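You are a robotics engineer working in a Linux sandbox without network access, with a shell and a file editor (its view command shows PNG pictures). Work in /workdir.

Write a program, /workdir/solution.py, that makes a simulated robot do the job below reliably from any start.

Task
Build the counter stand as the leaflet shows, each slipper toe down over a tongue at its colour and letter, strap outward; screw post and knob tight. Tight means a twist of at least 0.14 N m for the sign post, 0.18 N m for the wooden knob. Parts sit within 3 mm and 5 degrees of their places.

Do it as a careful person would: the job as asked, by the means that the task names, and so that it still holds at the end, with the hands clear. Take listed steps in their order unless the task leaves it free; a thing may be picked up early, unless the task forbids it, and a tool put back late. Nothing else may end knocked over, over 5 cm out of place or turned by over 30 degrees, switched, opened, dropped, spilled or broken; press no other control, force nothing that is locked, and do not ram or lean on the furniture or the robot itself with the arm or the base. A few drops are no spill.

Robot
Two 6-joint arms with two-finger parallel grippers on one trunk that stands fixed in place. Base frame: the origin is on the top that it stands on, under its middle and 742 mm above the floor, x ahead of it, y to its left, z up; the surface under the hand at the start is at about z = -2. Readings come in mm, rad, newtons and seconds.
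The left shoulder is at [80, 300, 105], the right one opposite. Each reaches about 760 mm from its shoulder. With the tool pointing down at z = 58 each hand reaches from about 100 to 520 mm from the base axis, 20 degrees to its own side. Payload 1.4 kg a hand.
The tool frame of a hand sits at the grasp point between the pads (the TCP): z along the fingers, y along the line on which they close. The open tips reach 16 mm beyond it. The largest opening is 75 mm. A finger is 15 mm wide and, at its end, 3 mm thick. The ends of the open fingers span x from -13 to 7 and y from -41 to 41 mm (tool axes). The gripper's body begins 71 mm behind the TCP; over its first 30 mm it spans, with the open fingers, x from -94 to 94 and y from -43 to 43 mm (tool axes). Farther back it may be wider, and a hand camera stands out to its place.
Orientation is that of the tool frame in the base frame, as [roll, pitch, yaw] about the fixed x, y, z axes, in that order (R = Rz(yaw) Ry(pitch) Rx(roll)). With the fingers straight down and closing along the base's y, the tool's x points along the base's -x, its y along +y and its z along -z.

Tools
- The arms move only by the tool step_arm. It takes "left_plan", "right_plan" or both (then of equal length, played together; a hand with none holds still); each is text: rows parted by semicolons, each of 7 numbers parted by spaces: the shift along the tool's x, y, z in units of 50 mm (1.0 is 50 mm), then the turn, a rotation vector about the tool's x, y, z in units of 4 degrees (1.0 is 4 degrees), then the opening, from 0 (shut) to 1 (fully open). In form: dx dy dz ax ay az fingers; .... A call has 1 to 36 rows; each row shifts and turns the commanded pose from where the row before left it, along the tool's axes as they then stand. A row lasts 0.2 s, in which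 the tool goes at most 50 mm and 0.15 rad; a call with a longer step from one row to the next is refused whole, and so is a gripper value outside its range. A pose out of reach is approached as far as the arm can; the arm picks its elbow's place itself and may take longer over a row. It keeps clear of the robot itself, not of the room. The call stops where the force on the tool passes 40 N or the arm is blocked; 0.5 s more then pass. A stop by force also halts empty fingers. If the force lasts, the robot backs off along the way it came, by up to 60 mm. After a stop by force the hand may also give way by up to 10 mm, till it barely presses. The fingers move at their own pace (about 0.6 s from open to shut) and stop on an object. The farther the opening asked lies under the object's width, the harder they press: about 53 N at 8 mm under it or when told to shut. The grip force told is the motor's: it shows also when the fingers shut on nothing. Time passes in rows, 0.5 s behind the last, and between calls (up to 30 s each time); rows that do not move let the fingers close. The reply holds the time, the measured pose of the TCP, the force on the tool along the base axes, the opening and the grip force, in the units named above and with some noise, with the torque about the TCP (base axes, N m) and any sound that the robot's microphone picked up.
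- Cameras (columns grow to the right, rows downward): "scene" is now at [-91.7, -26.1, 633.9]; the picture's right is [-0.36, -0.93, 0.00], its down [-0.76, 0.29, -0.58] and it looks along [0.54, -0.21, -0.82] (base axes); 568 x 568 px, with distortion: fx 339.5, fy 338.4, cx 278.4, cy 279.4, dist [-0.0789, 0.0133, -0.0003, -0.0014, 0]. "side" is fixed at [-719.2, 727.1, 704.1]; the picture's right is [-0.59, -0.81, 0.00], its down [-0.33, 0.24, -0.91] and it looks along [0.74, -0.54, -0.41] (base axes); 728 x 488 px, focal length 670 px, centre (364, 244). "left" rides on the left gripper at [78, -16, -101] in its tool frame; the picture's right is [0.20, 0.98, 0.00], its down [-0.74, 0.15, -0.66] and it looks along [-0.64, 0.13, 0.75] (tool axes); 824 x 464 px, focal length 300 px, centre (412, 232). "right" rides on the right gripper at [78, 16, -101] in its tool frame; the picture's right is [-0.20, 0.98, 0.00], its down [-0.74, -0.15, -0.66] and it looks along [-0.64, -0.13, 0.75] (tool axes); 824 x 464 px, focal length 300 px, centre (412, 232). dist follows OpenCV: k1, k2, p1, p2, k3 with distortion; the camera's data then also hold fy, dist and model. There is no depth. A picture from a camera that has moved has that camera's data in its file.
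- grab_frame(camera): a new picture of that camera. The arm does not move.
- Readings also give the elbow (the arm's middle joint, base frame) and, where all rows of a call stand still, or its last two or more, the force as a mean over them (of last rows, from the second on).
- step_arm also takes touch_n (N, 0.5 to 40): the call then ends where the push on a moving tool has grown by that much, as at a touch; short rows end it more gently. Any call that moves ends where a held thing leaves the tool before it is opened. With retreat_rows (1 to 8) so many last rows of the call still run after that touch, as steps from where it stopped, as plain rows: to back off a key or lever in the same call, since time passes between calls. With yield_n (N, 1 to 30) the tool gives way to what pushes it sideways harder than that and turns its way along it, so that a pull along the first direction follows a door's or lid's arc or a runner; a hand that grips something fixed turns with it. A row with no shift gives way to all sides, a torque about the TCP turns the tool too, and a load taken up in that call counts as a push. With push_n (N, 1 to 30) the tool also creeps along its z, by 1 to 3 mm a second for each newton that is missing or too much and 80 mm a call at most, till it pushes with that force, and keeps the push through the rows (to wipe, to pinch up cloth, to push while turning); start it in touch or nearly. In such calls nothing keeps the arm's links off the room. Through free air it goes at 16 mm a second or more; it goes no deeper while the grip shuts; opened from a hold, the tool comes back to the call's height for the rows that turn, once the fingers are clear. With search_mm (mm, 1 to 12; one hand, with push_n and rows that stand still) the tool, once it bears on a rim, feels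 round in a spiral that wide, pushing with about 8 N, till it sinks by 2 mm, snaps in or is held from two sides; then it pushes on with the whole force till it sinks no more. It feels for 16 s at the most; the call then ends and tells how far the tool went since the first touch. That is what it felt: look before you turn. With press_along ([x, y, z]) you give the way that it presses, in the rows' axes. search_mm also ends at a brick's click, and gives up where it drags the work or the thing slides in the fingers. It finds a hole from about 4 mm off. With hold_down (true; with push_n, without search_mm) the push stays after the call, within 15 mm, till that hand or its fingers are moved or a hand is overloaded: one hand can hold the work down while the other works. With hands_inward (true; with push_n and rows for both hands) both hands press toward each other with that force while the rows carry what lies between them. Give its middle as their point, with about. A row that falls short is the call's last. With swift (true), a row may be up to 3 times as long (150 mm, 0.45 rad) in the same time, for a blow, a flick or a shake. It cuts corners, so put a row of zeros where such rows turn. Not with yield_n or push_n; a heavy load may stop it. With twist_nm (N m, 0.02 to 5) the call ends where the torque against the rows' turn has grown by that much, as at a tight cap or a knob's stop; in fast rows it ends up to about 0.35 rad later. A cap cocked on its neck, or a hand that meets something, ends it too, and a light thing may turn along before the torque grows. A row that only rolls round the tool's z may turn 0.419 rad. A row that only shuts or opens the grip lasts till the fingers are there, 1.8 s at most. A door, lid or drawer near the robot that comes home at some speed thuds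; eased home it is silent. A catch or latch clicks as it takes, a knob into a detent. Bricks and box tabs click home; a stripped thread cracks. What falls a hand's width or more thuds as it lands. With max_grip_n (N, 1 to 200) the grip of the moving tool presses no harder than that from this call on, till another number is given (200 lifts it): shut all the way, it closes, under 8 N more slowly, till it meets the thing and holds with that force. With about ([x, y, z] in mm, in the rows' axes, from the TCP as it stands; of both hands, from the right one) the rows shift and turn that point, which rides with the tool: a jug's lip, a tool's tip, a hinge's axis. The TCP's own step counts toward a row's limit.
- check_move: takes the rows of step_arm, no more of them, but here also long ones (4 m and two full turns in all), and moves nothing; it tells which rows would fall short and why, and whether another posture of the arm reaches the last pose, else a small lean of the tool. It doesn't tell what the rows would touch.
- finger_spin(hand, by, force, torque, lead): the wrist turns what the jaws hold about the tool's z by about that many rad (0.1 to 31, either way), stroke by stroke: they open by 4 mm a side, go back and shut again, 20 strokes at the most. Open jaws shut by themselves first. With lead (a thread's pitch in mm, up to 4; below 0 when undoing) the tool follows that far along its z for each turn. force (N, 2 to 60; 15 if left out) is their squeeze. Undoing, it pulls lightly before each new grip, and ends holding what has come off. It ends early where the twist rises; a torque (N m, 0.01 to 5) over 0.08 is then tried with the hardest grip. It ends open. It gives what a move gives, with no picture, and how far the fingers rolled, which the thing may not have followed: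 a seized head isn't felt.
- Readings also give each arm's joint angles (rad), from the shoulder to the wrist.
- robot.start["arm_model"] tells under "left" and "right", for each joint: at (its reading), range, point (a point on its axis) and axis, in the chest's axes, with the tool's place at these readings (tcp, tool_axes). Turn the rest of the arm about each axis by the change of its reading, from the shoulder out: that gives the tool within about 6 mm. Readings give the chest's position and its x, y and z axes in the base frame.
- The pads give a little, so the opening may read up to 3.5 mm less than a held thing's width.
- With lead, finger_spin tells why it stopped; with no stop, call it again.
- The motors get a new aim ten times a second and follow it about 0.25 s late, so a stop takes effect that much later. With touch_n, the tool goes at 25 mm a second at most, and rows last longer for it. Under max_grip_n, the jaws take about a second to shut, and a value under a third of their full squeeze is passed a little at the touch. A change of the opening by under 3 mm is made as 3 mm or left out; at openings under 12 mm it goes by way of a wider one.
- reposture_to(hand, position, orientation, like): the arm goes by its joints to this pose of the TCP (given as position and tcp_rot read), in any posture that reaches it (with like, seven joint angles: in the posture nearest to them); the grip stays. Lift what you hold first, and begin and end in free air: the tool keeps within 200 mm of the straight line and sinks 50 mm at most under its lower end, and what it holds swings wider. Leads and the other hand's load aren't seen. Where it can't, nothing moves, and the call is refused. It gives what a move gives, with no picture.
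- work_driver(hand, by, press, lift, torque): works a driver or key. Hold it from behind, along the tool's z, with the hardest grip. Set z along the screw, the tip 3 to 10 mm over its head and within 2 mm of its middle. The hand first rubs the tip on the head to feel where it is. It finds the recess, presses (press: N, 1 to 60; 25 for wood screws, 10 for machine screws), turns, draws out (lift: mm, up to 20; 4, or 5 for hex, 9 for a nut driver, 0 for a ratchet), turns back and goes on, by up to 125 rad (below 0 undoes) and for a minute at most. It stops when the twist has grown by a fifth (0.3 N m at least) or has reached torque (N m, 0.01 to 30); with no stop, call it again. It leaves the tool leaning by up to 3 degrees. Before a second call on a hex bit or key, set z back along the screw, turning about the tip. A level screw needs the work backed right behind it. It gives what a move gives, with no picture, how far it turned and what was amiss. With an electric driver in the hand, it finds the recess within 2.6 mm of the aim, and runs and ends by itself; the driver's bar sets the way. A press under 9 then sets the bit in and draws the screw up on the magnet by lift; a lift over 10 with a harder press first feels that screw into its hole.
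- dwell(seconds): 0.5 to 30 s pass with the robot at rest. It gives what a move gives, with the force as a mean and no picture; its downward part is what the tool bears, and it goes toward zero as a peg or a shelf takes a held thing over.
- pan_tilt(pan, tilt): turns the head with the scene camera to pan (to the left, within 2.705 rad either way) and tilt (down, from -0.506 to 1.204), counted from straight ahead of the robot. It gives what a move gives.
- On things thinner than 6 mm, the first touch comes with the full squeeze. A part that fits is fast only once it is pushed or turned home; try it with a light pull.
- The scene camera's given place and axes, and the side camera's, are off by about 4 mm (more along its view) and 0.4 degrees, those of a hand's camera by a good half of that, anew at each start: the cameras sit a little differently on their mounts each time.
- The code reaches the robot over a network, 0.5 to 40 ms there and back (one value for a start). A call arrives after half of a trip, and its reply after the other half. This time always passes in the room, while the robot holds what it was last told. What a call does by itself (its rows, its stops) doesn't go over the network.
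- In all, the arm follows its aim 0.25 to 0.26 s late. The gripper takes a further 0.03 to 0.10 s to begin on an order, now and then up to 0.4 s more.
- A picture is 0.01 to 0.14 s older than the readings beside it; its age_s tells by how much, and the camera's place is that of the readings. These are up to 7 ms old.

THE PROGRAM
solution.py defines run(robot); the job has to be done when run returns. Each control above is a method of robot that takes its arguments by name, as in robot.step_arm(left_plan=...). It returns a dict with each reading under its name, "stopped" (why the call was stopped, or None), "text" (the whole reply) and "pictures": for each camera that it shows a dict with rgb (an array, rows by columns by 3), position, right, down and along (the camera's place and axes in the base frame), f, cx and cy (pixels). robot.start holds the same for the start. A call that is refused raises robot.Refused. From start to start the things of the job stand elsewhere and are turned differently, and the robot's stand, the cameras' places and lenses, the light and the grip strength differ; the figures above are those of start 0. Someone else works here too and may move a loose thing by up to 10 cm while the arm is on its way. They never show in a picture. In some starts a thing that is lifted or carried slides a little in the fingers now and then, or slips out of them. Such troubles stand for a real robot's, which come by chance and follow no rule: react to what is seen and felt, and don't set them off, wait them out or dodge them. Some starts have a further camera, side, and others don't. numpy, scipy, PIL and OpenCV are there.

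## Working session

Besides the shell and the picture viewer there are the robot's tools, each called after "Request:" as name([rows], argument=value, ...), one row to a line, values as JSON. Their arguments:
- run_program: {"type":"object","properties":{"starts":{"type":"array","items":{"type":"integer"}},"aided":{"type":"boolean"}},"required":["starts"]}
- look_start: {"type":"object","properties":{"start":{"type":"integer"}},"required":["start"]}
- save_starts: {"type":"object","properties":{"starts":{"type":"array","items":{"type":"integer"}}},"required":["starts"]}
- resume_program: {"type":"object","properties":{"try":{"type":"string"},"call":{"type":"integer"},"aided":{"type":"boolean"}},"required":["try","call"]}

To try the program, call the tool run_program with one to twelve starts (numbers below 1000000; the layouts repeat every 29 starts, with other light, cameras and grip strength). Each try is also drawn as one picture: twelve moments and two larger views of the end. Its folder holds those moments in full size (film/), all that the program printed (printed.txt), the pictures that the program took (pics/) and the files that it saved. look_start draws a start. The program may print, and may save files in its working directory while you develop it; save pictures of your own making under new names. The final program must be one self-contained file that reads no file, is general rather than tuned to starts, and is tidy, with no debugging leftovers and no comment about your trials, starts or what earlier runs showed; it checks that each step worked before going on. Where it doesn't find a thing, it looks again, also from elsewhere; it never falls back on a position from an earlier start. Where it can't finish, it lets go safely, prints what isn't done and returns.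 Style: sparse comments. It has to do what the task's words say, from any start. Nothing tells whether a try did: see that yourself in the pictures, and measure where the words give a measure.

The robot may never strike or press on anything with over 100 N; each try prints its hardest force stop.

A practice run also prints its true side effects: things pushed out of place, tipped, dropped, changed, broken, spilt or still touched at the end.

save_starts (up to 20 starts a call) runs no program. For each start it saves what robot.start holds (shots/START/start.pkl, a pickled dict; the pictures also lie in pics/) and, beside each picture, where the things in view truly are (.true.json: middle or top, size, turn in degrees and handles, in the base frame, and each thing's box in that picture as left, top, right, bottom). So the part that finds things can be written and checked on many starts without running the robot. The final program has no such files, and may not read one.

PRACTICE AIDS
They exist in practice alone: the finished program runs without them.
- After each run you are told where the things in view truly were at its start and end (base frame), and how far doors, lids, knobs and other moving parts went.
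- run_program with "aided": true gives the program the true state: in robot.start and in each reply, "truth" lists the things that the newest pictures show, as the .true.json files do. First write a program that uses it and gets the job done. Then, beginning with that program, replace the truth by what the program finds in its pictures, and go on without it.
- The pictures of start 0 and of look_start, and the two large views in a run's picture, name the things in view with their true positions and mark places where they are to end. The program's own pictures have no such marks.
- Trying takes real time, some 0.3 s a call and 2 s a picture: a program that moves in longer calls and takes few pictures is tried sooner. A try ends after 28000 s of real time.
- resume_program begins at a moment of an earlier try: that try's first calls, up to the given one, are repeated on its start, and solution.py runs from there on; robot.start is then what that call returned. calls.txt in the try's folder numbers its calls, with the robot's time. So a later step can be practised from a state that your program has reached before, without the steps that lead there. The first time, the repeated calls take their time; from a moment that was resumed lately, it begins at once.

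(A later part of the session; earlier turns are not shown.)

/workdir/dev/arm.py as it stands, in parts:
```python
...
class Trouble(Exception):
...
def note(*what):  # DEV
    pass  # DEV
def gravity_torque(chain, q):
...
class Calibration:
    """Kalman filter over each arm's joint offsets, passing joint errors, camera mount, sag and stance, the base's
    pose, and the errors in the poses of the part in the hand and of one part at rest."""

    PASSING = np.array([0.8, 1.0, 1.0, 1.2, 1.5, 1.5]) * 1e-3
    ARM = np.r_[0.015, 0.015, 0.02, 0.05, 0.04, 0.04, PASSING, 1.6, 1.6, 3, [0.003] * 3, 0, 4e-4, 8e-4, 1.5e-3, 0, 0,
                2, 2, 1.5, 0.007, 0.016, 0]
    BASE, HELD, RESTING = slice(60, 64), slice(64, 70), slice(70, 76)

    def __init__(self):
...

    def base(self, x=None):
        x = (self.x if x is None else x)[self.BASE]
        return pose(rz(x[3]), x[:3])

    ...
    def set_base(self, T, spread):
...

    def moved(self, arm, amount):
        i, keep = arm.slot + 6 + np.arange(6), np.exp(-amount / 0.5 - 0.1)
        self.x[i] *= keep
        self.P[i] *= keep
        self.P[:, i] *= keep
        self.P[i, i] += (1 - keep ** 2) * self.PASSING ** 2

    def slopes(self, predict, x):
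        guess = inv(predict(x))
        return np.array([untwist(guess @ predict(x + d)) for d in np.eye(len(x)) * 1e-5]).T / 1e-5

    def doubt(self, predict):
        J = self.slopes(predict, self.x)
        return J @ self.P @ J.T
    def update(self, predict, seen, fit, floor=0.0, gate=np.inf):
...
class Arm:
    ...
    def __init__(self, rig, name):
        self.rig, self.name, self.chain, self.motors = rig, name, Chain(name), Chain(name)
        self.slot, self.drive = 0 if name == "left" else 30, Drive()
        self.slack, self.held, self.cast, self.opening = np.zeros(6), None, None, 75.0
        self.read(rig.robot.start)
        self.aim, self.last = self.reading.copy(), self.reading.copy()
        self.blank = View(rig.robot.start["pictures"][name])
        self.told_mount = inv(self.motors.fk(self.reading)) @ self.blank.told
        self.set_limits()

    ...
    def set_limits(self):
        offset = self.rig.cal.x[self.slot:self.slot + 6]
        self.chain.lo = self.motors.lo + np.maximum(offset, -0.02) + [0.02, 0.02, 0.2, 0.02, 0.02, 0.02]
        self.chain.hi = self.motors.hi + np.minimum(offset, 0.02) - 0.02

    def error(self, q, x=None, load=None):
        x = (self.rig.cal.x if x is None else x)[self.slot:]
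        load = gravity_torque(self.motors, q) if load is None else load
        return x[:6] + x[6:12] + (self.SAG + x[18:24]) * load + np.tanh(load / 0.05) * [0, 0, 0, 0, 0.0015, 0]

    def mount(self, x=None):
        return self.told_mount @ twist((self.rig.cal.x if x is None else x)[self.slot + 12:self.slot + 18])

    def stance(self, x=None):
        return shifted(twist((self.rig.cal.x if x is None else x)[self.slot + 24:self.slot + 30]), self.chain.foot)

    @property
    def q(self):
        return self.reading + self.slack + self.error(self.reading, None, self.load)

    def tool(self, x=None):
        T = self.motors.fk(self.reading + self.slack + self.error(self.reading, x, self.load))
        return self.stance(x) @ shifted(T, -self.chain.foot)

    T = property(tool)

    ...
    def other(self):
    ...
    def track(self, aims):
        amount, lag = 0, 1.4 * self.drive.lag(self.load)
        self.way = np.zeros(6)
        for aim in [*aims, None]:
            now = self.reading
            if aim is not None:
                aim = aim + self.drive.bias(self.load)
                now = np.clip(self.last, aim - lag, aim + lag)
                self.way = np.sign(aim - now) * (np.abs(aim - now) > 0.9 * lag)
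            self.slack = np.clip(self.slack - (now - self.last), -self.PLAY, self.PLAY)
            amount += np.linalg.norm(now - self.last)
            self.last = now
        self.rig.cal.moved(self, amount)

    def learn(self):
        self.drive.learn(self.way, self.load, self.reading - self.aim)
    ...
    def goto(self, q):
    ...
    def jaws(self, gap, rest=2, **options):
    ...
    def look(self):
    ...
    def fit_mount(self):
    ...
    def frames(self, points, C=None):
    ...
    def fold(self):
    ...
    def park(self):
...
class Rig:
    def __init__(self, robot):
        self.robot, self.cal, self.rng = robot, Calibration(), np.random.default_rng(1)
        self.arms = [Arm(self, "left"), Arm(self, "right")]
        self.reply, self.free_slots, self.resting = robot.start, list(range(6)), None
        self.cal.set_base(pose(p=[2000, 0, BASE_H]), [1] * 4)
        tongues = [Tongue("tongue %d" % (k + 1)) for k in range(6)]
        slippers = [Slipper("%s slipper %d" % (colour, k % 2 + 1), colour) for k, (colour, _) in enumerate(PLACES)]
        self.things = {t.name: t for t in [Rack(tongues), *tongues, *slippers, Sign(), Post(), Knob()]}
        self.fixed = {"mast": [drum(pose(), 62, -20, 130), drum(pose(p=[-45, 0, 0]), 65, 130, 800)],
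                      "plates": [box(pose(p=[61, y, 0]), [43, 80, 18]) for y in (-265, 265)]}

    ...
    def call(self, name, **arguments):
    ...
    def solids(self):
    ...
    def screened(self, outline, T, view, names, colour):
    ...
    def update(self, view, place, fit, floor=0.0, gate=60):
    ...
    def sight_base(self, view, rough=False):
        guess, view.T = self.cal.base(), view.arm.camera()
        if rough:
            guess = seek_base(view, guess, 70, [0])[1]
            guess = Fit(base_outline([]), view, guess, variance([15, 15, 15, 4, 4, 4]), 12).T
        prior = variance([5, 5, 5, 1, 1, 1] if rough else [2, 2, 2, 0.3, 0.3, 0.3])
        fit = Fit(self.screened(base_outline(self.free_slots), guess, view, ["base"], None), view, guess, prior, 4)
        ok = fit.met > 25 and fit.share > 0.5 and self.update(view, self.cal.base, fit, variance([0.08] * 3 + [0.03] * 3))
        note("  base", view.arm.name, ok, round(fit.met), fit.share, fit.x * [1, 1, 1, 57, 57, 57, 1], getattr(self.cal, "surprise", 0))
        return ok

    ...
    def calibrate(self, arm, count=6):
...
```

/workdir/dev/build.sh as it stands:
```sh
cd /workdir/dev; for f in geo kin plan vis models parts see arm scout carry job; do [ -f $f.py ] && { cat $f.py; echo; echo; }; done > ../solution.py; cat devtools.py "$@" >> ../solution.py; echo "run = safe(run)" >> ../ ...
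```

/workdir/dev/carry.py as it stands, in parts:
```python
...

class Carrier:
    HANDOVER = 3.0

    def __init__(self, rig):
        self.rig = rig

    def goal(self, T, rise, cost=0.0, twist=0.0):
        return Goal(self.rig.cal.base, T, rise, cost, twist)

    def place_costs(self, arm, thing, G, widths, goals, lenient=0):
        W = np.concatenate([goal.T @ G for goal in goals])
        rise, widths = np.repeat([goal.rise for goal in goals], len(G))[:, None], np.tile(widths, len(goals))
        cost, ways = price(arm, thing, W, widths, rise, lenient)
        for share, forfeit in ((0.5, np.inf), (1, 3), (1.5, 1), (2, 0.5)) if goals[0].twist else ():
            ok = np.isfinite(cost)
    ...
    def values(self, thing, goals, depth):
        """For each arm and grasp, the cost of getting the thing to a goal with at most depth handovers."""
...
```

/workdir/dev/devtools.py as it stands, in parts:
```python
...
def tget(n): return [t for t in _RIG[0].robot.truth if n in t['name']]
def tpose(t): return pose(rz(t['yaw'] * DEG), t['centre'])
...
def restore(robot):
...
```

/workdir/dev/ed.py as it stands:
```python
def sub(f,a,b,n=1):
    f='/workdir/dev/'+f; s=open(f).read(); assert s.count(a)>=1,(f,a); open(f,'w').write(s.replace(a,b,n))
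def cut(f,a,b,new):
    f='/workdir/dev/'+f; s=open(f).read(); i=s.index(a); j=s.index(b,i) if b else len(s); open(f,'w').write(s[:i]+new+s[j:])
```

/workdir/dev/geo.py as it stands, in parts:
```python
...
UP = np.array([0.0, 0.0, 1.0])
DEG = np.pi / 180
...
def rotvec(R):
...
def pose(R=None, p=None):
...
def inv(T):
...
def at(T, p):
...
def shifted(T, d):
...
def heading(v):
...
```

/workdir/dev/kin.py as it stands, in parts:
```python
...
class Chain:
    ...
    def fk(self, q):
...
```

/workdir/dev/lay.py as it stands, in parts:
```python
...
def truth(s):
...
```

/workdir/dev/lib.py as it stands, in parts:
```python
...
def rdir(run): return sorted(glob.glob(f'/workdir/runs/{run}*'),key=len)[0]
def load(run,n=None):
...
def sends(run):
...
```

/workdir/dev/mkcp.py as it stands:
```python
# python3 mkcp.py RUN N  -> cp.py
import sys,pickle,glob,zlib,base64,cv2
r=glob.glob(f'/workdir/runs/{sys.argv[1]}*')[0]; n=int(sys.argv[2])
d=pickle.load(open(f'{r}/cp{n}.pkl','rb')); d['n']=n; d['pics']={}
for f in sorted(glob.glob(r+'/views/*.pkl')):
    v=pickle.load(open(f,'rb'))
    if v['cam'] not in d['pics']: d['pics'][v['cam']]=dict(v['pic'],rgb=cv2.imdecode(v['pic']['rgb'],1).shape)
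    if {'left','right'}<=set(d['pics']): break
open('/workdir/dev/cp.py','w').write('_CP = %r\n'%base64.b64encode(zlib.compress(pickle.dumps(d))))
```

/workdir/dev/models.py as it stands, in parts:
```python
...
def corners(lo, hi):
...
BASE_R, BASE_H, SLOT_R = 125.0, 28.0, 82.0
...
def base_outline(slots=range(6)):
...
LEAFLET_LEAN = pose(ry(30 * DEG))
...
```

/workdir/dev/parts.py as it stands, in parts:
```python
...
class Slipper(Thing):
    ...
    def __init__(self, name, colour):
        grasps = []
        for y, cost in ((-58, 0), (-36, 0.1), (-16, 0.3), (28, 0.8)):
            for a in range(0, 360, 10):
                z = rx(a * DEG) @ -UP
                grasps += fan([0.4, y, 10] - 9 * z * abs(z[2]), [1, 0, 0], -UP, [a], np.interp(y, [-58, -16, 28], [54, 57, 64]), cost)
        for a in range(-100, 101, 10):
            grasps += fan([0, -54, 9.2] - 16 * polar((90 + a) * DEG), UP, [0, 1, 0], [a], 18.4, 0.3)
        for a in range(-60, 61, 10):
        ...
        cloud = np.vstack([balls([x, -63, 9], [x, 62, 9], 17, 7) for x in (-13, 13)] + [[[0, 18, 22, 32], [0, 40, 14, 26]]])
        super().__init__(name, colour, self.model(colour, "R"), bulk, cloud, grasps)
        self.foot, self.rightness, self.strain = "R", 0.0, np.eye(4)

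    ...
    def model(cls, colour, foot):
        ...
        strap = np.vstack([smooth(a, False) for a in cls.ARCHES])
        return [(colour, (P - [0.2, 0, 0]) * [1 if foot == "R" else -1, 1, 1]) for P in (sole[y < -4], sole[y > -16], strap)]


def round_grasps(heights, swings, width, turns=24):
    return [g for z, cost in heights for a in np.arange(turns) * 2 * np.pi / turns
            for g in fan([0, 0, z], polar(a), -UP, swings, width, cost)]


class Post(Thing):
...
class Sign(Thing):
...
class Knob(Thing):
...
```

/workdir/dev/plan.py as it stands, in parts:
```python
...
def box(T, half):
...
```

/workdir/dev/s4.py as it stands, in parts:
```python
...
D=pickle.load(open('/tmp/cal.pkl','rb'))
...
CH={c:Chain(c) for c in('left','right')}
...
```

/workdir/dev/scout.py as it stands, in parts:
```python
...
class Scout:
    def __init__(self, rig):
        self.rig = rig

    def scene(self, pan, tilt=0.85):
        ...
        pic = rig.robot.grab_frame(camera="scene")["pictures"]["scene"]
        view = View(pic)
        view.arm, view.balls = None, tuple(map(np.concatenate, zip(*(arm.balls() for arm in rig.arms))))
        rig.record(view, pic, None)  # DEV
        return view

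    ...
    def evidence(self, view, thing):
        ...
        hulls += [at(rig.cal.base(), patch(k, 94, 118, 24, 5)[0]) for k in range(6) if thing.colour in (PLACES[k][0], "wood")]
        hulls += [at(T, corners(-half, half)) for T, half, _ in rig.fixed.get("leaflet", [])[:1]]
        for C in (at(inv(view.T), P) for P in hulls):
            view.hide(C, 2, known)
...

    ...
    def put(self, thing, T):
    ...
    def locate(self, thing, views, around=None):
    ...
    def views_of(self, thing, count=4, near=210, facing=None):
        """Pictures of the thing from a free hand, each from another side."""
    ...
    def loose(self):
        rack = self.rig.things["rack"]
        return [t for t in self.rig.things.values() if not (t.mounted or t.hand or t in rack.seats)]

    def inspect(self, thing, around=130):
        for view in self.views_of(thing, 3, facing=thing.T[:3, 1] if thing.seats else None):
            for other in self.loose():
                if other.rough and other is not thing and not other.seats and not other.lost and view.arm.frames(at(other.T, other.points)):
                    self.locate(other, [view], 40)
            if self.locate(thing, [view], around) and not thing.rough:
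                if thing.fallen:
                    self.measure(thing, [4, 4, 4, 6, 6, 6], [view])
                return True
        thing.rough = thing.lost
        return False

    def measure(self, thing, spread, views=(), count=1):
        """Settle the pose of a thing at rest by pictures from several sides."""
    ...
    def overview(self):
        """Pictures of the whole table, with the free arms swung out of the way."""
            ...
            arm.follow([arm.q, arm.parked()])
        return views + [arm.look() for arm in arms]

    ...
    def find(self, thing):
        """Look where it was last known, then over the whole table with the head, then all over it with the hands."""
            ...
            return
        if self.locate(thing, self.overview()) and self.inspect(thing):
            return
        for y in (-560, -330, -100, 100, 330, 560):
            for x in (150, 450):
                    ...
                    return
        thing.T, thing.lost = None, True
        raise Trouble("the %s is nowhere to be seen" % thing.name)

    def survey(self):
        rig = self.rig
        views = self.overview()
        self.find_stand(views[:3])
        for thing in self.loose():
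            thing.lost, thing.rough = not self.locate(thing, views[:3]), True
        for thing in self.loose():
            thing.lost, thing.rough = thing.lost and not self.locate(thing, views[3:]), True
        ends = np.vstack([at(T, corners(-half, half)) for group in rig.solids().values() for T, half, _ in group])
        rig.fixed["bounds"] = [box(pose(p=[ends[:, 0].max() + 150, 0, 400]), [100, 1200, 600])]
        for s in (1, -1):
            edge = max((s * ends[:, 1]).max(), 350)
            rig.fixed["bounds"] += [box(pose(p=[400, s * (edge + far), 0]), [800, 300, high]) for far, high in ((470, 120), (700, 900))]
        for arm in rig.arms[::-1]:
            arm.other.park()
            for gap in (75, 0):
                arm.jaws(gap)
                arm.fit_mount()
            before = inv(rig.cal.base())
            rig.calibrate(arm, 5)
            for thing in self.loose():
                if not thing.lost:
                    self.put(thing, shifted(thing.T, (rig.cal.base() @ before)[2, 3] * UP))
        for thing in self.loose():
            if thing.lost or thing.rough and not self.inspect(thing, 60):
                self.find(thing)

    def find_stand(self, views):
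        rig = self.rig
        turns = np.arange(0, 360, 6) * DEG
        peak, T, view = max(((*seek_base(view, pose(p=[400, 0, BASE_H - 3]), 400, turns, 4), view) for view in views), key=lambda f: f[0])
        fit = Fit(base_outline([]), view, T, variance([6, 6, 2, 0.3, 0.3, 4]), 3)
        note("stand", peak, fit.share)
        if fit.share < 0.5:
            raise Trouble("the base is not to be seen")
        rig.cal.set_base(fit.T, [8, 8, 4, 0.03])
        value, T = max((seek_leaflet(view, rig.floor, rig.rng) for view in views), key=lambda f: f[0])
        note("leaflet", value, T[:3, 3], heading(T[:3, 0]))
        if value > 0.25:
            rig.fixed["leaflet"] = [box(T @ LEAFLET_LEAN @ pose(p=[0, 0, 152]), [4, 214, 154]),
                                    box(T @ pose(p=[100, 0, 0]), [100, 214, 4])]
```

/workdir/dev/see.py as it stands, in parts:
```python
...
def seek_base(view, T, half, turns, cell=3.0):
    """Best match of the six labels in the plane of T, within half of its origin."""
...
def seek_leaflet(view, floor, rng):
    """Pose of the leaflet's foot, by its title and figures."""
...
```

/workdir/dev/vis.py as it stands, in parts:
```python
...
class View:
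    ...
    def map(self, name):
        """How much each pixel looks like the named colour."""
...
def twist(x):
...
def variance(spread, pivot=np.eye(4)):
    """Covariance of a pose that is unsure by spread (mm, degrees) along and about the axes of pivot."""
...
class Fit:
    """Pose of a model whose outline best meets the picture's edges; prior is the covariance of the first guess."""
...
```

```bash
cd /workdir/dev; python3 - <<'E'
from s4 import *
np.set_printoptions(precision=1)
s=20; L=[o for o in D[s] if o['c']=='left']; S=sends('019_start20')
cp=pickle.load(open(glob.glob(rdir('020_start20')+'/cp*.pkl')[0],'rb')); x=cp['cal']['x']; M=cp['arms'][0]['told_mount']@twist(x[12:18])
B=shifted(tpose(tget(truth(s),'base')[0]),8*UP)
for o in L:
    T=B@inv(o['M'])@inv(M); R=CH['left'].fk(o['q'])
    print(o['n'],R[:3,3],T[:3,3]-R[:3,3],rotvec(T[:3,:3]@R[:3,:3].T)/DEG)
print([x for x in S if x['n']<50][-1]['text'])
E
```

```text
47 [ 319.1 -242.3  114.9] [-17.  -10.   12.2] [-2.9 -4.6 -2.6]
50 [ 344.8 -218.8   83.5] [ -5.1 -16.4   7.5] [-4.2 -4.3 -2.7]
53 [ 299.6 -199.2  178.8] [-19.2 -19.1  10. ] [-3.1 -3.1 -2.9]
56 [ 281.  -169.4  124. ] [-23.   -7.2  17.3] [-2.  -3.8 -1.5]
60 [ 259.6 -114.6  103.5] [-23.8   0.4  18.4] [-1.4 -3.9 -0.2]
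63 [ 227.8 -159.8   95.6] [-14.9 -11.1   8.5] [-4.7 -5.7 -2. ]
67 [405.7  59.6 120.4] [-18.1  -0.7   5. ] [-1.6 -8.4 -1.5]
76 [434.3  49.9 124.9] [-19.5   1.3   9.6] [-1.  -8.3 -1.1]
103 [424.5  53.7 137.2] [ -6.3 -12.5   6.4] [-2.7 -4.6 -3. ]
120 [ 293.9 -179.6  246.9] [-9.  -3.3  0.7] [-4.7 -6.3 -0.9]
126 [394.   89.  138.9] [-20.    0.4   2.6] [-1.3 -8.9 -0.9]
135 [282.5  50.  228.1] [-19.9   0.6  -0.4] [-2.8 -8.4 -0.3]
147 [410.5  52.8 115.6] [-18.2  -1.5   9.7] [-1.2 -8.2 -1.7]
173 [380.   69.5 145. ] [-18.5   1.5   2.2] [-1.7 -8.6 -0.8]
time_s: 85.0
left_position: [344.8, -218.7, 83.5]
left_tcp_rot: [2.642, 0.232, 0.087]
left_contact_force: [-9.1, 11.1, -4.0]
left_torque: [-0.09, -0.1, 0.01]
left_finger_gap: 0.0
left_finger_force: 32.5
left_joint angles: [1.023, 1.009, 0.0, 0.565, 1.19, 1.166, -1.894]
left_elbow: [187.0, 92.1, 246.0]
right_position: [149.8, -514.0, 341.2]
right_tcp_rot: [3.135, 0.922, 1.999]
right_contact_force: [1.7, 1.0, -3.9]
right_torque: [-0.03, -0.01, -0.06]
right_finger_gap: 0.0
right_finger_force: 40.4
right_joint angles: [-1.208, -0.492, 0.0, 1.485, 1.229, 1.513, -0.038]
right_elbow: [23.0, -202.0, 338.1]
left joints allow a turn about the tool's z of: [0.0, -0.175]
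chest position: [-0.2, -0.2, 105.1]
chest axes: [[1.0, 0.0, 0.0], [0.0, 1.0, 0.0], [0.0, 0.0, 1.0]]
head pan, tilt: [-0.799, 0.85]
```

```bash
cd /workdir/dev; python3 mkcp.py 020_start20 115; cat > t14.py <<'E'
def run(robot):
    rig = restore(robot); a = rig.arms[0]; a.other.park()
    qa = np.array([-1.239, .788, .639, 1.244, .124, 1.649]); qb = np.array([-1.023, 1.009, .566, 1.19, -.405, 1.894])
    def see():
        v = a.look(); B = rig.cal.base(); f = Fit(base_outline([]), v, seek_base(v, B, 70, [0])[1], variance([15, 15, 15, 4, 4, 4]), 12); f = Fit(base_outline(), v, f.T, variance([15, 15, 15, 4, 4, 4]), 3)
        T = B @ inv(f.T) @ a.T; note('RES', f.share, a.reading * 100, a.slack * 1e3, T[:3, 3] - a.T[:3, 3], rotvec(T[:3, :3] @ a.T[:3, :3].T) * 1e3)
    for s in (0, .25, .5, .75, 1, .75, .5, .25, 0):
        q = qa + (qb - qa) * s; a.goto(q + a.error(q)); see()
        if s == 1: rig.call('dwell', seconds=3); see()
E
sed -i "s#^r=glob.glob(f'/workdir/runs/{sys.argv\[1\]}\*')\[0\]#r=min(glob.glob(f'/workdir/runs/{sys.argv[1]}*'),key=len)#" mkcp.py; sh build.sh cp.py t14.py
```

```text
(no output)
```

Request:
resume_program(try="020_start20", call=115)

```text
start 20: the program ran to its end; ended at 214 s after 31 calls; force stops 0; side effects: none; picture: runs/021_start20/film.png
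truly, at the start (base frame, mm): stand base middle [279.0, -208.0, 15.0], turned -16.0 degrees; small orange right-foot slipper middle [297.0, -601.0, 19.0], turned -7.0 degrees; small orange left-foot slipper middle [471.0, 128.0, 19.0], turned 167.0 degrees; small purple right-foot slipper middle [230.0, 144.0, 19.0], turned 169.0 degrees; small purple left-foot slipper middle [467.0, -647.0, 19.0], turned 141.0 degrees; small teal right-foot slipper middle [55.0, -567.0, 19.0], turned 63.0 degrees; small teal left-foot slipper middle [338.0, 140.0, 19.0], turned -169.0 degrees; wooden tongue middle [286.0, 1.0, 62.0], turned -99.0 degrees; wooden tongue middle [319.0, -4.0, 62.0], turned -99.0 degrees; wooden tongue middle [359.0, -10.0, 62.0], turned -99.0 degrees; wooden tongue middle [404.0, -17.0, 62.0], turned -99.0 degrees; wooden tongue middle [444.0, -23.0, 62.0], turned -99.0 degrees; wooden tongue middle [477.0, -29.0, 62.0], turned -99.0 degrees; stand sign middle [557.0, -250.0, 20.0], turned 111.0 degrees; sign post middle [486.0, -448.0, 135.0], turned -121.0 degrees; wooden knob middle [140.0, -423.0, 9.0], turned 16.0 degrees
truly, at the end (base frame, mm): stand base middle [279.0, -208.0, 15.0], turned -16.0 degrees; small orange right-foot slipper middle [297.0, -601.0, 19.0], turned -7.0 degrees; small orange left-foot slipper middle [471.0, 128.0, 19.0], turned 167.0 degrees; small purple right-foot slipper middle [230.0, 144.0, 19.0], turned 169.0 degrees; small purple left-foot slipper middle [467.0, -647.0, 19.0], turned 141.0 degrees; small teal right-foot slipper middle [55.0, -567.0, 19.0], turned 63.0 degrees; small teal left-foot slipper middle [338.0, 140.0, 19.0], turned -169.0 degrees; wooden tongue middle [286.0, 1.0, 62.0], turned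 -99.0 degrees; wooden tongue middle [319.0, -4.0, 62.0], turned -99.0 degrees; wooden tongue middle [359.0, -10.0, 62.0], turned -99.0 degrees; wooden tongue middle [404.0, -17.0, 62.0], turned -99.0 degrees; wooden tongue middle [444.0, -23.0, 62.0], turned -99.0 degrees; stand sign middle [557.0, -250.0, 20.0], turned 111.0 degrees; sign post middle [486.0, -448.0, 135.0], turned -121.0 degrees; wooden knob middle [140.0, -423.0, 9.0], turned 16.0 degrees; tongue rack middle [382.0, -14.0, 6.0], turned -99.0 degrees
```

```bash
cd /workdir/runs; grep "RES\|Error" 021*/log.txt
```

```text
 199.2 RES 0.99 [-124.2 76.9 66.1 122.3 12.6 164.9] [2.5 0.6 -0.4 0.4 -0.8 -0.6] [-0.79 -0.08 0.20] [1.7 -0.4 -0.4]
 200.7 RES 0.99 [-118.7 83.3 64.4 122.9 -0.3 171.0] [0.06 0.60 -0.40 -0.40 -0.80 -0.60] [-2.1 0.2 0.2] [2.6 -3.6 -1.3]
 202.1 RES 0.99 [-113.2 89.9 60.4 121.6 -13.4 176.6] [-0.99 -0.60 0.40 0.40 -0.80 0.60] [1.1 1.0 -1.0] [2.2 -0.4 1.7]
 203.5 RES 0.98 [-107.7 94.0 59.7 119.8 -26.6 182.8] [-1.8 0.6 -0.4 0.4 -0.8 0.6] [5.8 1.0 -1.7] [2.5 2.3 3.9]
 205.0 RES 0.98 [-102.4 101.3 55.8 119.1 -40.4 189.1] [-1.1 -0.6 0.4 0.4 0.8 -0.6] [9.3 0.6 -4.0] [4.3 5.1 1.5]
 208.6 RES 0.99 [-102.4 101.3 55.8 119.1 -40.4 189.1] [-1.1 -0.6 0.4 0.4 0.8 -0.6] [9.3 0.6 -4.0] [4.3 5.1 1.5]
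 210.0 RES 0.98 [-108.1 95.5 59.9 120.4 -27.8 183.2] [2.5 0.6 -0.4 -0.4 0.8 0.6] [3.8 0.3 -2.4] [4.0 4.3 -0.3]
 211.4 RES 0.98 [-113.4 90.4 60.9 122.0 -14.7 177.2] [2.5 0.1 -0.4 -0.4 0.8 0.6] [-1.2 0.3 -1.2] [2.2 4.0 -0.6]
 212.9 RES 0.99 [-118.7 84.9 63.0 123.1 -1.5 171.5] [2.5 0.4 -0.4 -0.4 0.8 -0.6] [-1.3 0.1 -0.7] [3.5 0.9 -2.2]
 214.4 RES 0.99 [-124.7 79.1 63.7 124.8 12.6 164.2] [2.5 0.6 -0.4 -0.4 -0.8 0.6] [-0.9 -0.2 -1.2] [4.7 -0.9 -0.2]
```

```bash
cd /workdir/dev
python3 - <<'E'
from ed import *
cut('arm.py','    """Kalman filter over','    def base(self','''    """Kalman filter over each arm's joint offsets, passing errors, camera mount, sag and stance, the base's pose, and
    the errors in the poses of the part in the hand and of one part at rest."""

    ARM = np.r_[0.015, 0.015, 0.02, 0.05, 0.04, 0.04, 8e-4, 1e-3, 1e-3, 1.2e-3, 1.5e-3, 1.5e-3, [0.1] * 3,
                1.6, 1.6, 3, [0.003] * 3, 0, 4e-4, 8e-4, 1.5e-3, 0, 0, 2, 2, 1.5, 0.007, 0.016, 0]
    OFFSET, PASSING, SHIFT, MOUNT, SAG, STANCE = map(slice, (0, 6, 12, 15, 21, 27), (6, 12, 15, 21, 27, 33))
    BASE, HELD, RESTING = slice(66, 70), slice(70, 76), slice(76, 82)

    def __init__(self):
        self.x, self.spread = np.zeros(82), np.r_[self.ARM, self.ARM, np.zeros(16)]
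        self.P = np.diag(self.spread ** 2)

    def part(self, arm, which, x=None):
        return (self.x if x is None else x)[arm.slot:][which]

''')
cut('arm.py','    def moved(self','    def slopes','''    def moved(self, arm, amount):
        i, keep = arm.slot + np.r_[self.PASSING, self.SHIFT], np.exp(-amount / 0.5 - np.repeat([0.1, 0], [6, 3]))
        self.x[i] *= keep
        self.P[i] *= keep[:, None]
        self.P[:, i] *= keep
        self.P[i, i] += (1 - keep ** 2) * self.spread[i] ** 2

    def distrust(self, arm):
        i = arm.slot + np.r_[self.SHIFT]
        self.spread[i] = 2.0
        self.P[i, i] += 25

''')
sub('arm.py','0 if name == "left" else 30','0 if name == "left" else len(Calibration.ARM)')
sub('arm.py','offset = self.rig.cal.x[self.slot:self.slot + 6]','offset = self.rig.cal.part(self, Calibration.OFFSET)')
cut('arm.py','    def error(self','    @property\n    def q','''    def error(self, q, x=None, load=None):
        cal = self.rig.cal
        offset, passing, sag = (cal.part(self, which, x) for which in (cal.OFFSET, cal.PASSING, cal.SAG))
        load = gravity_torque(self.motors, q) if load is None else load
        return offset + passing + (self.SAG + sag) * load + np.tanh(load / 0.05) * [0, 0, 0, 0, 0.0015, 0]

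    def mount(self, x=None):
        return self.told_mount @ twist(self.rig.cal.part(self, Calibration.MOUNT, x))

    def stance(self, x=None):
        cal = self.rig.cal
        return shifted(twist(cal.part(self, cal.STANCE, x)), self.chain.foot + cal.part(self, cal.SHIFT, x))

''')
sub('arm.py','''        self.rig.cal.moved(self, amount)
''','''        self.rig.cal.moved(self, amount)
        self.chain.stance = self.stance()
''')
sub('arm.py','''        ok = fit.met > 25 and fit.share > 0.5 and self.update(view, self.cal.base, fit, variance([0.08] * 3 + [0.03] * 3))
''','''        floor = variance([0.08] * 3 + [0.03] * 3)
        ok = fit.met > 25 and fit.share > 0.6 and self.update(view, self.cal.base, fit, floor, 45)
        if not ok and fit.shown > 60 and not rough:
            return self.sight_base(view, True)
        if not ok and fit.met > 60 and fit.share > 0.8:
            self.cal.distrust(view.arm)
            ok = self.update(view, self.cal.base, fit, floor, 45)
''')
sub('arm.py','''        fit = Fit(self.screened(base_outline(self.free_slots), guess, view, ["base"], None), view, guess, prior, 4)
''','''        fit = Fit(self.screened(base_outline(self.free_slots), self.cal.base(), view, ["base"], None), view, guess, prior, 4)
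''')
sub('arm.py','''            guess = Fit(base_outline([]), view, guess, variance([15, 15, 15, 4, 4, 4]), 12).T
''','''            outline = self.screened(base_outline([]), self.cal.base(), view, ["base"], None)
            guess = Fit(outline, view, guess, variance([15, 15, 15, 4, 4, 4]), 12).T
''')
sub('arm.py','''            guess = seek_base(view, guess, 70, [0])[1]
''','''            guess = seek_base(view, guess, 70, [0])[1] if self.free_slots else guess
''')
sub('arm.py','Sign(), Post(), Knob()]}','Sign(), Post(), Knob(), Leaflet()]}')
cut('parts.py','''        return [(colour, (P - [0.2, 0, 0])''','\n\ndef round_grasps','''        pieces = [P - [0.2, 0, 0] for P in (sole[y < -4], sole[y > -16], strap)]
        if not foot:
            pieces = [P + np.outer(np.interp(P[:, 1], [35, 60, 82], [0, 1.6, 4]), [1, 0, 0]) for P in pieces]
        return [(colour, P * [-1 if foot == "L" else 1, 1, 1]) for P in pieces]
''')
sub('parts.py','self.model(colour, "R"), bulk','self.model(colour, None), bulk')
sub('parts.py','self.foot, self.rightness, self.strain = "R",','self.foot, self.rightness, self.strain = None,')
open('parts.py','a').write('''

class Leaflet(Thing):
    def __init__(self):
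        board = at(LEAFLET_LEAN, corners([0, -210, 0], [1, 210, 303]))
        bulk = [box(LEAFLET_LEAN @ pose(p=[0, 0, 152]), [4, 213, 154]), box(pose(p=[100, 0, 0]), [100, 213, 4])]
        super().__init__("leaflet", "light", [("light", board)], bulk, None, None)
''')
sub('scout.py','''        hulls += [at(T, corners(-half, half)) for T, half, _ in rig.fixed.get("leaflet", [])[:1]]
''','')
sub('scout.py','''        self.rig = rig
''','''        self.rig, self.head = rig, np.eye(4)
''')
sub('scout.py','''        view = View(pic)
''','''        view = View(pic)
        view.T = self.head @ view.told
''')
sub('scout.py','if not (t.mounted or t.hand or t in rack.seats)]','if not (t.mounted or t.hand or t in rack.seats or isinstance(t, Leaflet))]')
sub('scout.py','''            for other in self.loose():
                if other.rough and other is not thing and not other.seats and not other.lost and view.arm.frames(at(other.T, other.points)):
                    self.locate(other, [view], 40)
''','''            for other in self.loose():
                if other.rough and other is not thing and isinstance(other, (Sign, Post, Knob)) and not other.lost:
                    if view.arm.frames(at(other.T, other.points)):
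                        self.locate(other, [view], 40)
            leaflet = self.rig.things["leaflet"]
            if leaflet.rough and np.linalg.norm(leaflet.T[:3, 3] - view.T[:3, 3]) < 450:
                fit = self.rig.fit(leaflet, view, leaflet.T, variance([6, 6, 0.5, 0.1, 0.3, 1.5]), 10)
                note("leaflet", fit.met, fit.share, fit.x)
                if fit.met > 80 and fit.share > 0.5:
                    leaflet.T, leaflet.rough = fit.T, False
''')
sub('scout.py','return views + [arm.look() for arm in arms]','return views')
cut('scout.py','        for y in (-560, -330','        thing.T, thing.lost = None, True','''        spots = np.array([[x, y, self.rig.floor] for x in (100, 400) for y in (-540, -320, -100, 100, 320, 540)])
        last = thing.T[:3, 3] if thing.T is not None else [0, 700 * np.sign(self.rig.cal.base()[1, 3]), 0]
        for spot in sorted(spots, key=lambda p: np.linalg.norm(p - last)):
            thing.T, thing.lost = pose(p=spot) @ thing.rests[-1], True
            if self.locate(thing, list(self.views_of(thing, 1, 360))) and self.inspect(thing):
                return
''')
cut('scout.py','    def survey(self)',None,'''    def survey(self):
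        rig = self.rig
        for arm in rig.arms:
            arm.fold()
        views = self.overview()
        if not self.find_stand(views) and not self.find_stand([self.scene(pan, 0.7) for pan in (0.3, -0.3)]):
            raise Trouble("the base is nowhere to be seen")
        for thing in self.loose():
            thing.lost = not self.locate(thing, views)
        ends = np.vstack([at(T, corners(-half, half)) for group in rig.solids().values() for T, half, _ in group])
        rig.fixed["bounds"] = [box(pose(p=[ends[:, 0].max() + 150, 0, 400]), [100, 1200, 600])]
        for s in (1, -1):
            edge = max((s * ends[:, 1]).max(), 350)
            rig.fixed["bounds"] += [box(pose(p=[400, s * (edge + far), 0]), [800, 300, high]) for far, high in ((470, 120), (700, 900))]
        for arm in rig.arms[::-1]:
            arm.other.park()
            for gap in (75, 0):
                arm.jaws(gap)
                arm.fit_mount()
            before = rig.cal.base()
            rig.calibrate(arm, 6)
            change = rig.cal.base() @ inv(before)
            self.head = change @ self.head
            for thing in self.loose() + [rig.things["leaflet"]]:
                if thing.T is not None:
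                    self.put(thing, change @ thing.T)
        for thing in self.loose():
            self.make_sure(thing)

    def make_sure(self, thing):
        if thing.lost or thing.rough and not self.inspect(thing):
            self.find(thing)

    def find_stand(self, views):
        rig, plane, turns = self.rig, pose(p=[400, 0, BASE_H - 3]), np.arange(0, 360, 6) * DEG
        _, T, view = max(((*seek_base(view, plane, 400, turns, 4), view) for view in views), key=lambda f: f[0])
        fit = Fit(base_outline([]), view, T, variance([6, 6, 2, 0.3, 0.3, 4]), 3)
        if fit.share < 0.5:
            return False
        rig.cal.set_base(fit.T, [8, 8, 4, 0.03])
        value, T = max((seek_leaflet(view, rig.floor, rig.rng) for view in views), key=lambda f: f[0])
        note("stand", fit.share, "leaflet", value, T[:3, 3], heading(T[:3, 0]))
        if value > 0.18:
            rig.things["leaflet"].T, rig.things["leaflet"].rough = T, True
        return True
''')
sub('scout.py','''        if self.locate(thing, self.overview()) and self.inspect(thing):''','''        if thing.T is not None and self.locate(thing, self.overview()) and self.inspect(thing):''')
sub('carry.py','''class Carrier:
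    HANDOVER = 3.0

    def __init__(self, rig):
        self.rig = rig

''','''class Carrier(Scout):
    HANDOVER = 3.0

''')
sub('scout.py','self.rig, self.head = rig, np.eye(4)','self.rig = rig')
sub('scout.py','self.head @ view.told','rig.head @ view.told')
sub('scout.py','self.head = change @ self.head','rig.head = change @ rig.head')
sub('arm.py','self.reply, self.free_slots, self.resting = robot.start, list(range(6)), None','self.reply, self.free_slots, self.resting, self.head = robot.start, list(range(6)), None, np.eye(4)')
E
cat f1.py | head -50
```

```text
from lib import *
from lay import truth
CH=[Chain('left'),Chain('right')]
for c in CH: c.lo=c.lo+.04; c.hi=c.hi-.04
far=(np.array([[0,0,5000.]]),np.array([1.]))
def feasible(c,th,T,up,solids,floor):
    W=T@th.grasps; back=W@pose(p=[0,0,-35]); hi=W.copy(); hi[:,2,3]+=up; mid=(W+hi)/2
    q,room=c.ik(np.stack([W,back,mid,hi],1)); ok=room.min(1)>.03
    for w in np.unique(th.widths):
        i=np.flatnonzero(ok&(th.widths==w))
        if len(i): ok[i]=Space(c,hand_balls(min(w+10,75),7),solids,far,floor).clearance(q[i].reshape(-1,6),9).reshape(-1,4).min(1)>8
    return ok
for s in [*range(12),41,*range(13,29)]:
    tr=truth(s)
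    if len(tr)<16: print(s,'only',len(tr)); 
    b=tget(tr,'base')[0]; fl=b['foot_top_z'][0]; B=shifted(tpose(b),[0,0,8])
    th={}
    for i,t in enumerate(tr):
        n=t['name']
        o=Tongue('t%d'%i) if 'tongue' in n else Slipper(n.split()[1]+n.split()[2][0].upper(),n.split()[1]) if 'slipper' in n else Post() if 'post' in n else Sign() if 'sign' in n else Knob() if 'knob' in n else None
        if o: o.T=shifted(tpose(t),[0,0,-t['size'][2]/2]); th[o.name]=o
    fixed=[drum(pose(),62,-20,130),drum(pose(p=[-45,0,0]),65,130,800),drum(B,125,-28,0)]
    def sol(o): return fixed+[x for p in th.values() if p is not o for x in p.solids(p.T)]
    def code(o,G,up):
        pk=[feasible(c,o,o.T,30,sol(o),fl) for c in CH]; pl=[np.any([feasible(c,o,g,up,sol(o),fl) for g in G],0) for c in CH]
        if o.name=='sign': pl=[p&(o.widths==20) for p in pl]
        d=sum((a&b).sum() for a,b in zip(pk,pl))
        return (d,'%d'%d if d else 'NOPICK' if not np.any(pk) else 'NOPLACE' if not np.any(pl) else 'H' if (pk[0].any() and pl[1].any()) or (pk[1].any() and pl[0].any()) else 'HH',int(np.sum(pl)))
    out=[]; left=[o for o in th.values() if isinstance(o,Tongue)]
    slots=sorted(range(6),key=lambda k:-at(B,polar(k*60*DEG)*82)[0])
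    for k in slots:
        if not left: break
        G=[B@pose(rz((k*60+a)*DEG),polar(k*60*DEG)*82-22*UP) for a in (90,-90)]
        o=min(left,key=lambda o:o.T[0,3]); c=code(o,G,45); out.append(c[1]); o.T=G[0]; left.remove(o)
    out.append('|')
    for k in (4,5,0,1,2,3):
        o=th.get(''.join(PLACES[k]))
        if not o: out.append('?'); continue
        G=B@pose(axes(polar(k*60*DEG),-UP),polar(k*60*DEG)*62+80.5*UP); c=code(o,[G],112); out.append(c[1]+'(%d)'%c[2]); o.T=G
    out.append('|')
    for n,z,up in (('post',8,20),('sign',190,68),('knob',246,12)):
        o=th.get(n)
        if not o: out.append('?'); continue
        G=[B@pose(rz(a*DEG),[0,0,z]) for a in range(0,360,30)]; out.append(code(o,G,up)[1])
        if n=='sign': out.append('/'+code(o,G[::6],up)[1])
        o.T=G[0]
    print(s,b['centre'][:2],' '.join(out),flush=True)
```

```bash
cd /workdir/dev; wc -l *.py | tail -60; cat build.sh
```

```text
   543 arm.py
   263 carry.py
     1 cp.py
    71 devtools.py
     4 ed.py
    47 f1.py
    92 geo.py
   258 job.py
    70 kin.py
    13 lay.py
    69 lib.py
     9 mkcp.py
   126 models.py
    15 mont.py
   191 parts.py
   152 plan.py
    23 s1.py
    22 s2.py
    25 s3.py
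    25 s4.py
   250 scout.py
    96 see.py
    28 t10.py
     9 t12.py
     6 t13.py
     9 t14.py
    39 tboot.py
     6 tlib.py
   164 vis.py
  2626 total
cd /workdir/dev; for f in geo kin plan vis models parts see arm scout carry job; do [ -f $f.py ] && { cat $f.py; echo; echo; }; done > ../solution.py; cat devtools.py "$@" >> ../solution.py; echo "run = safe(run)" >> ../solution.py; python3 -m py_compile ../solution.py
```

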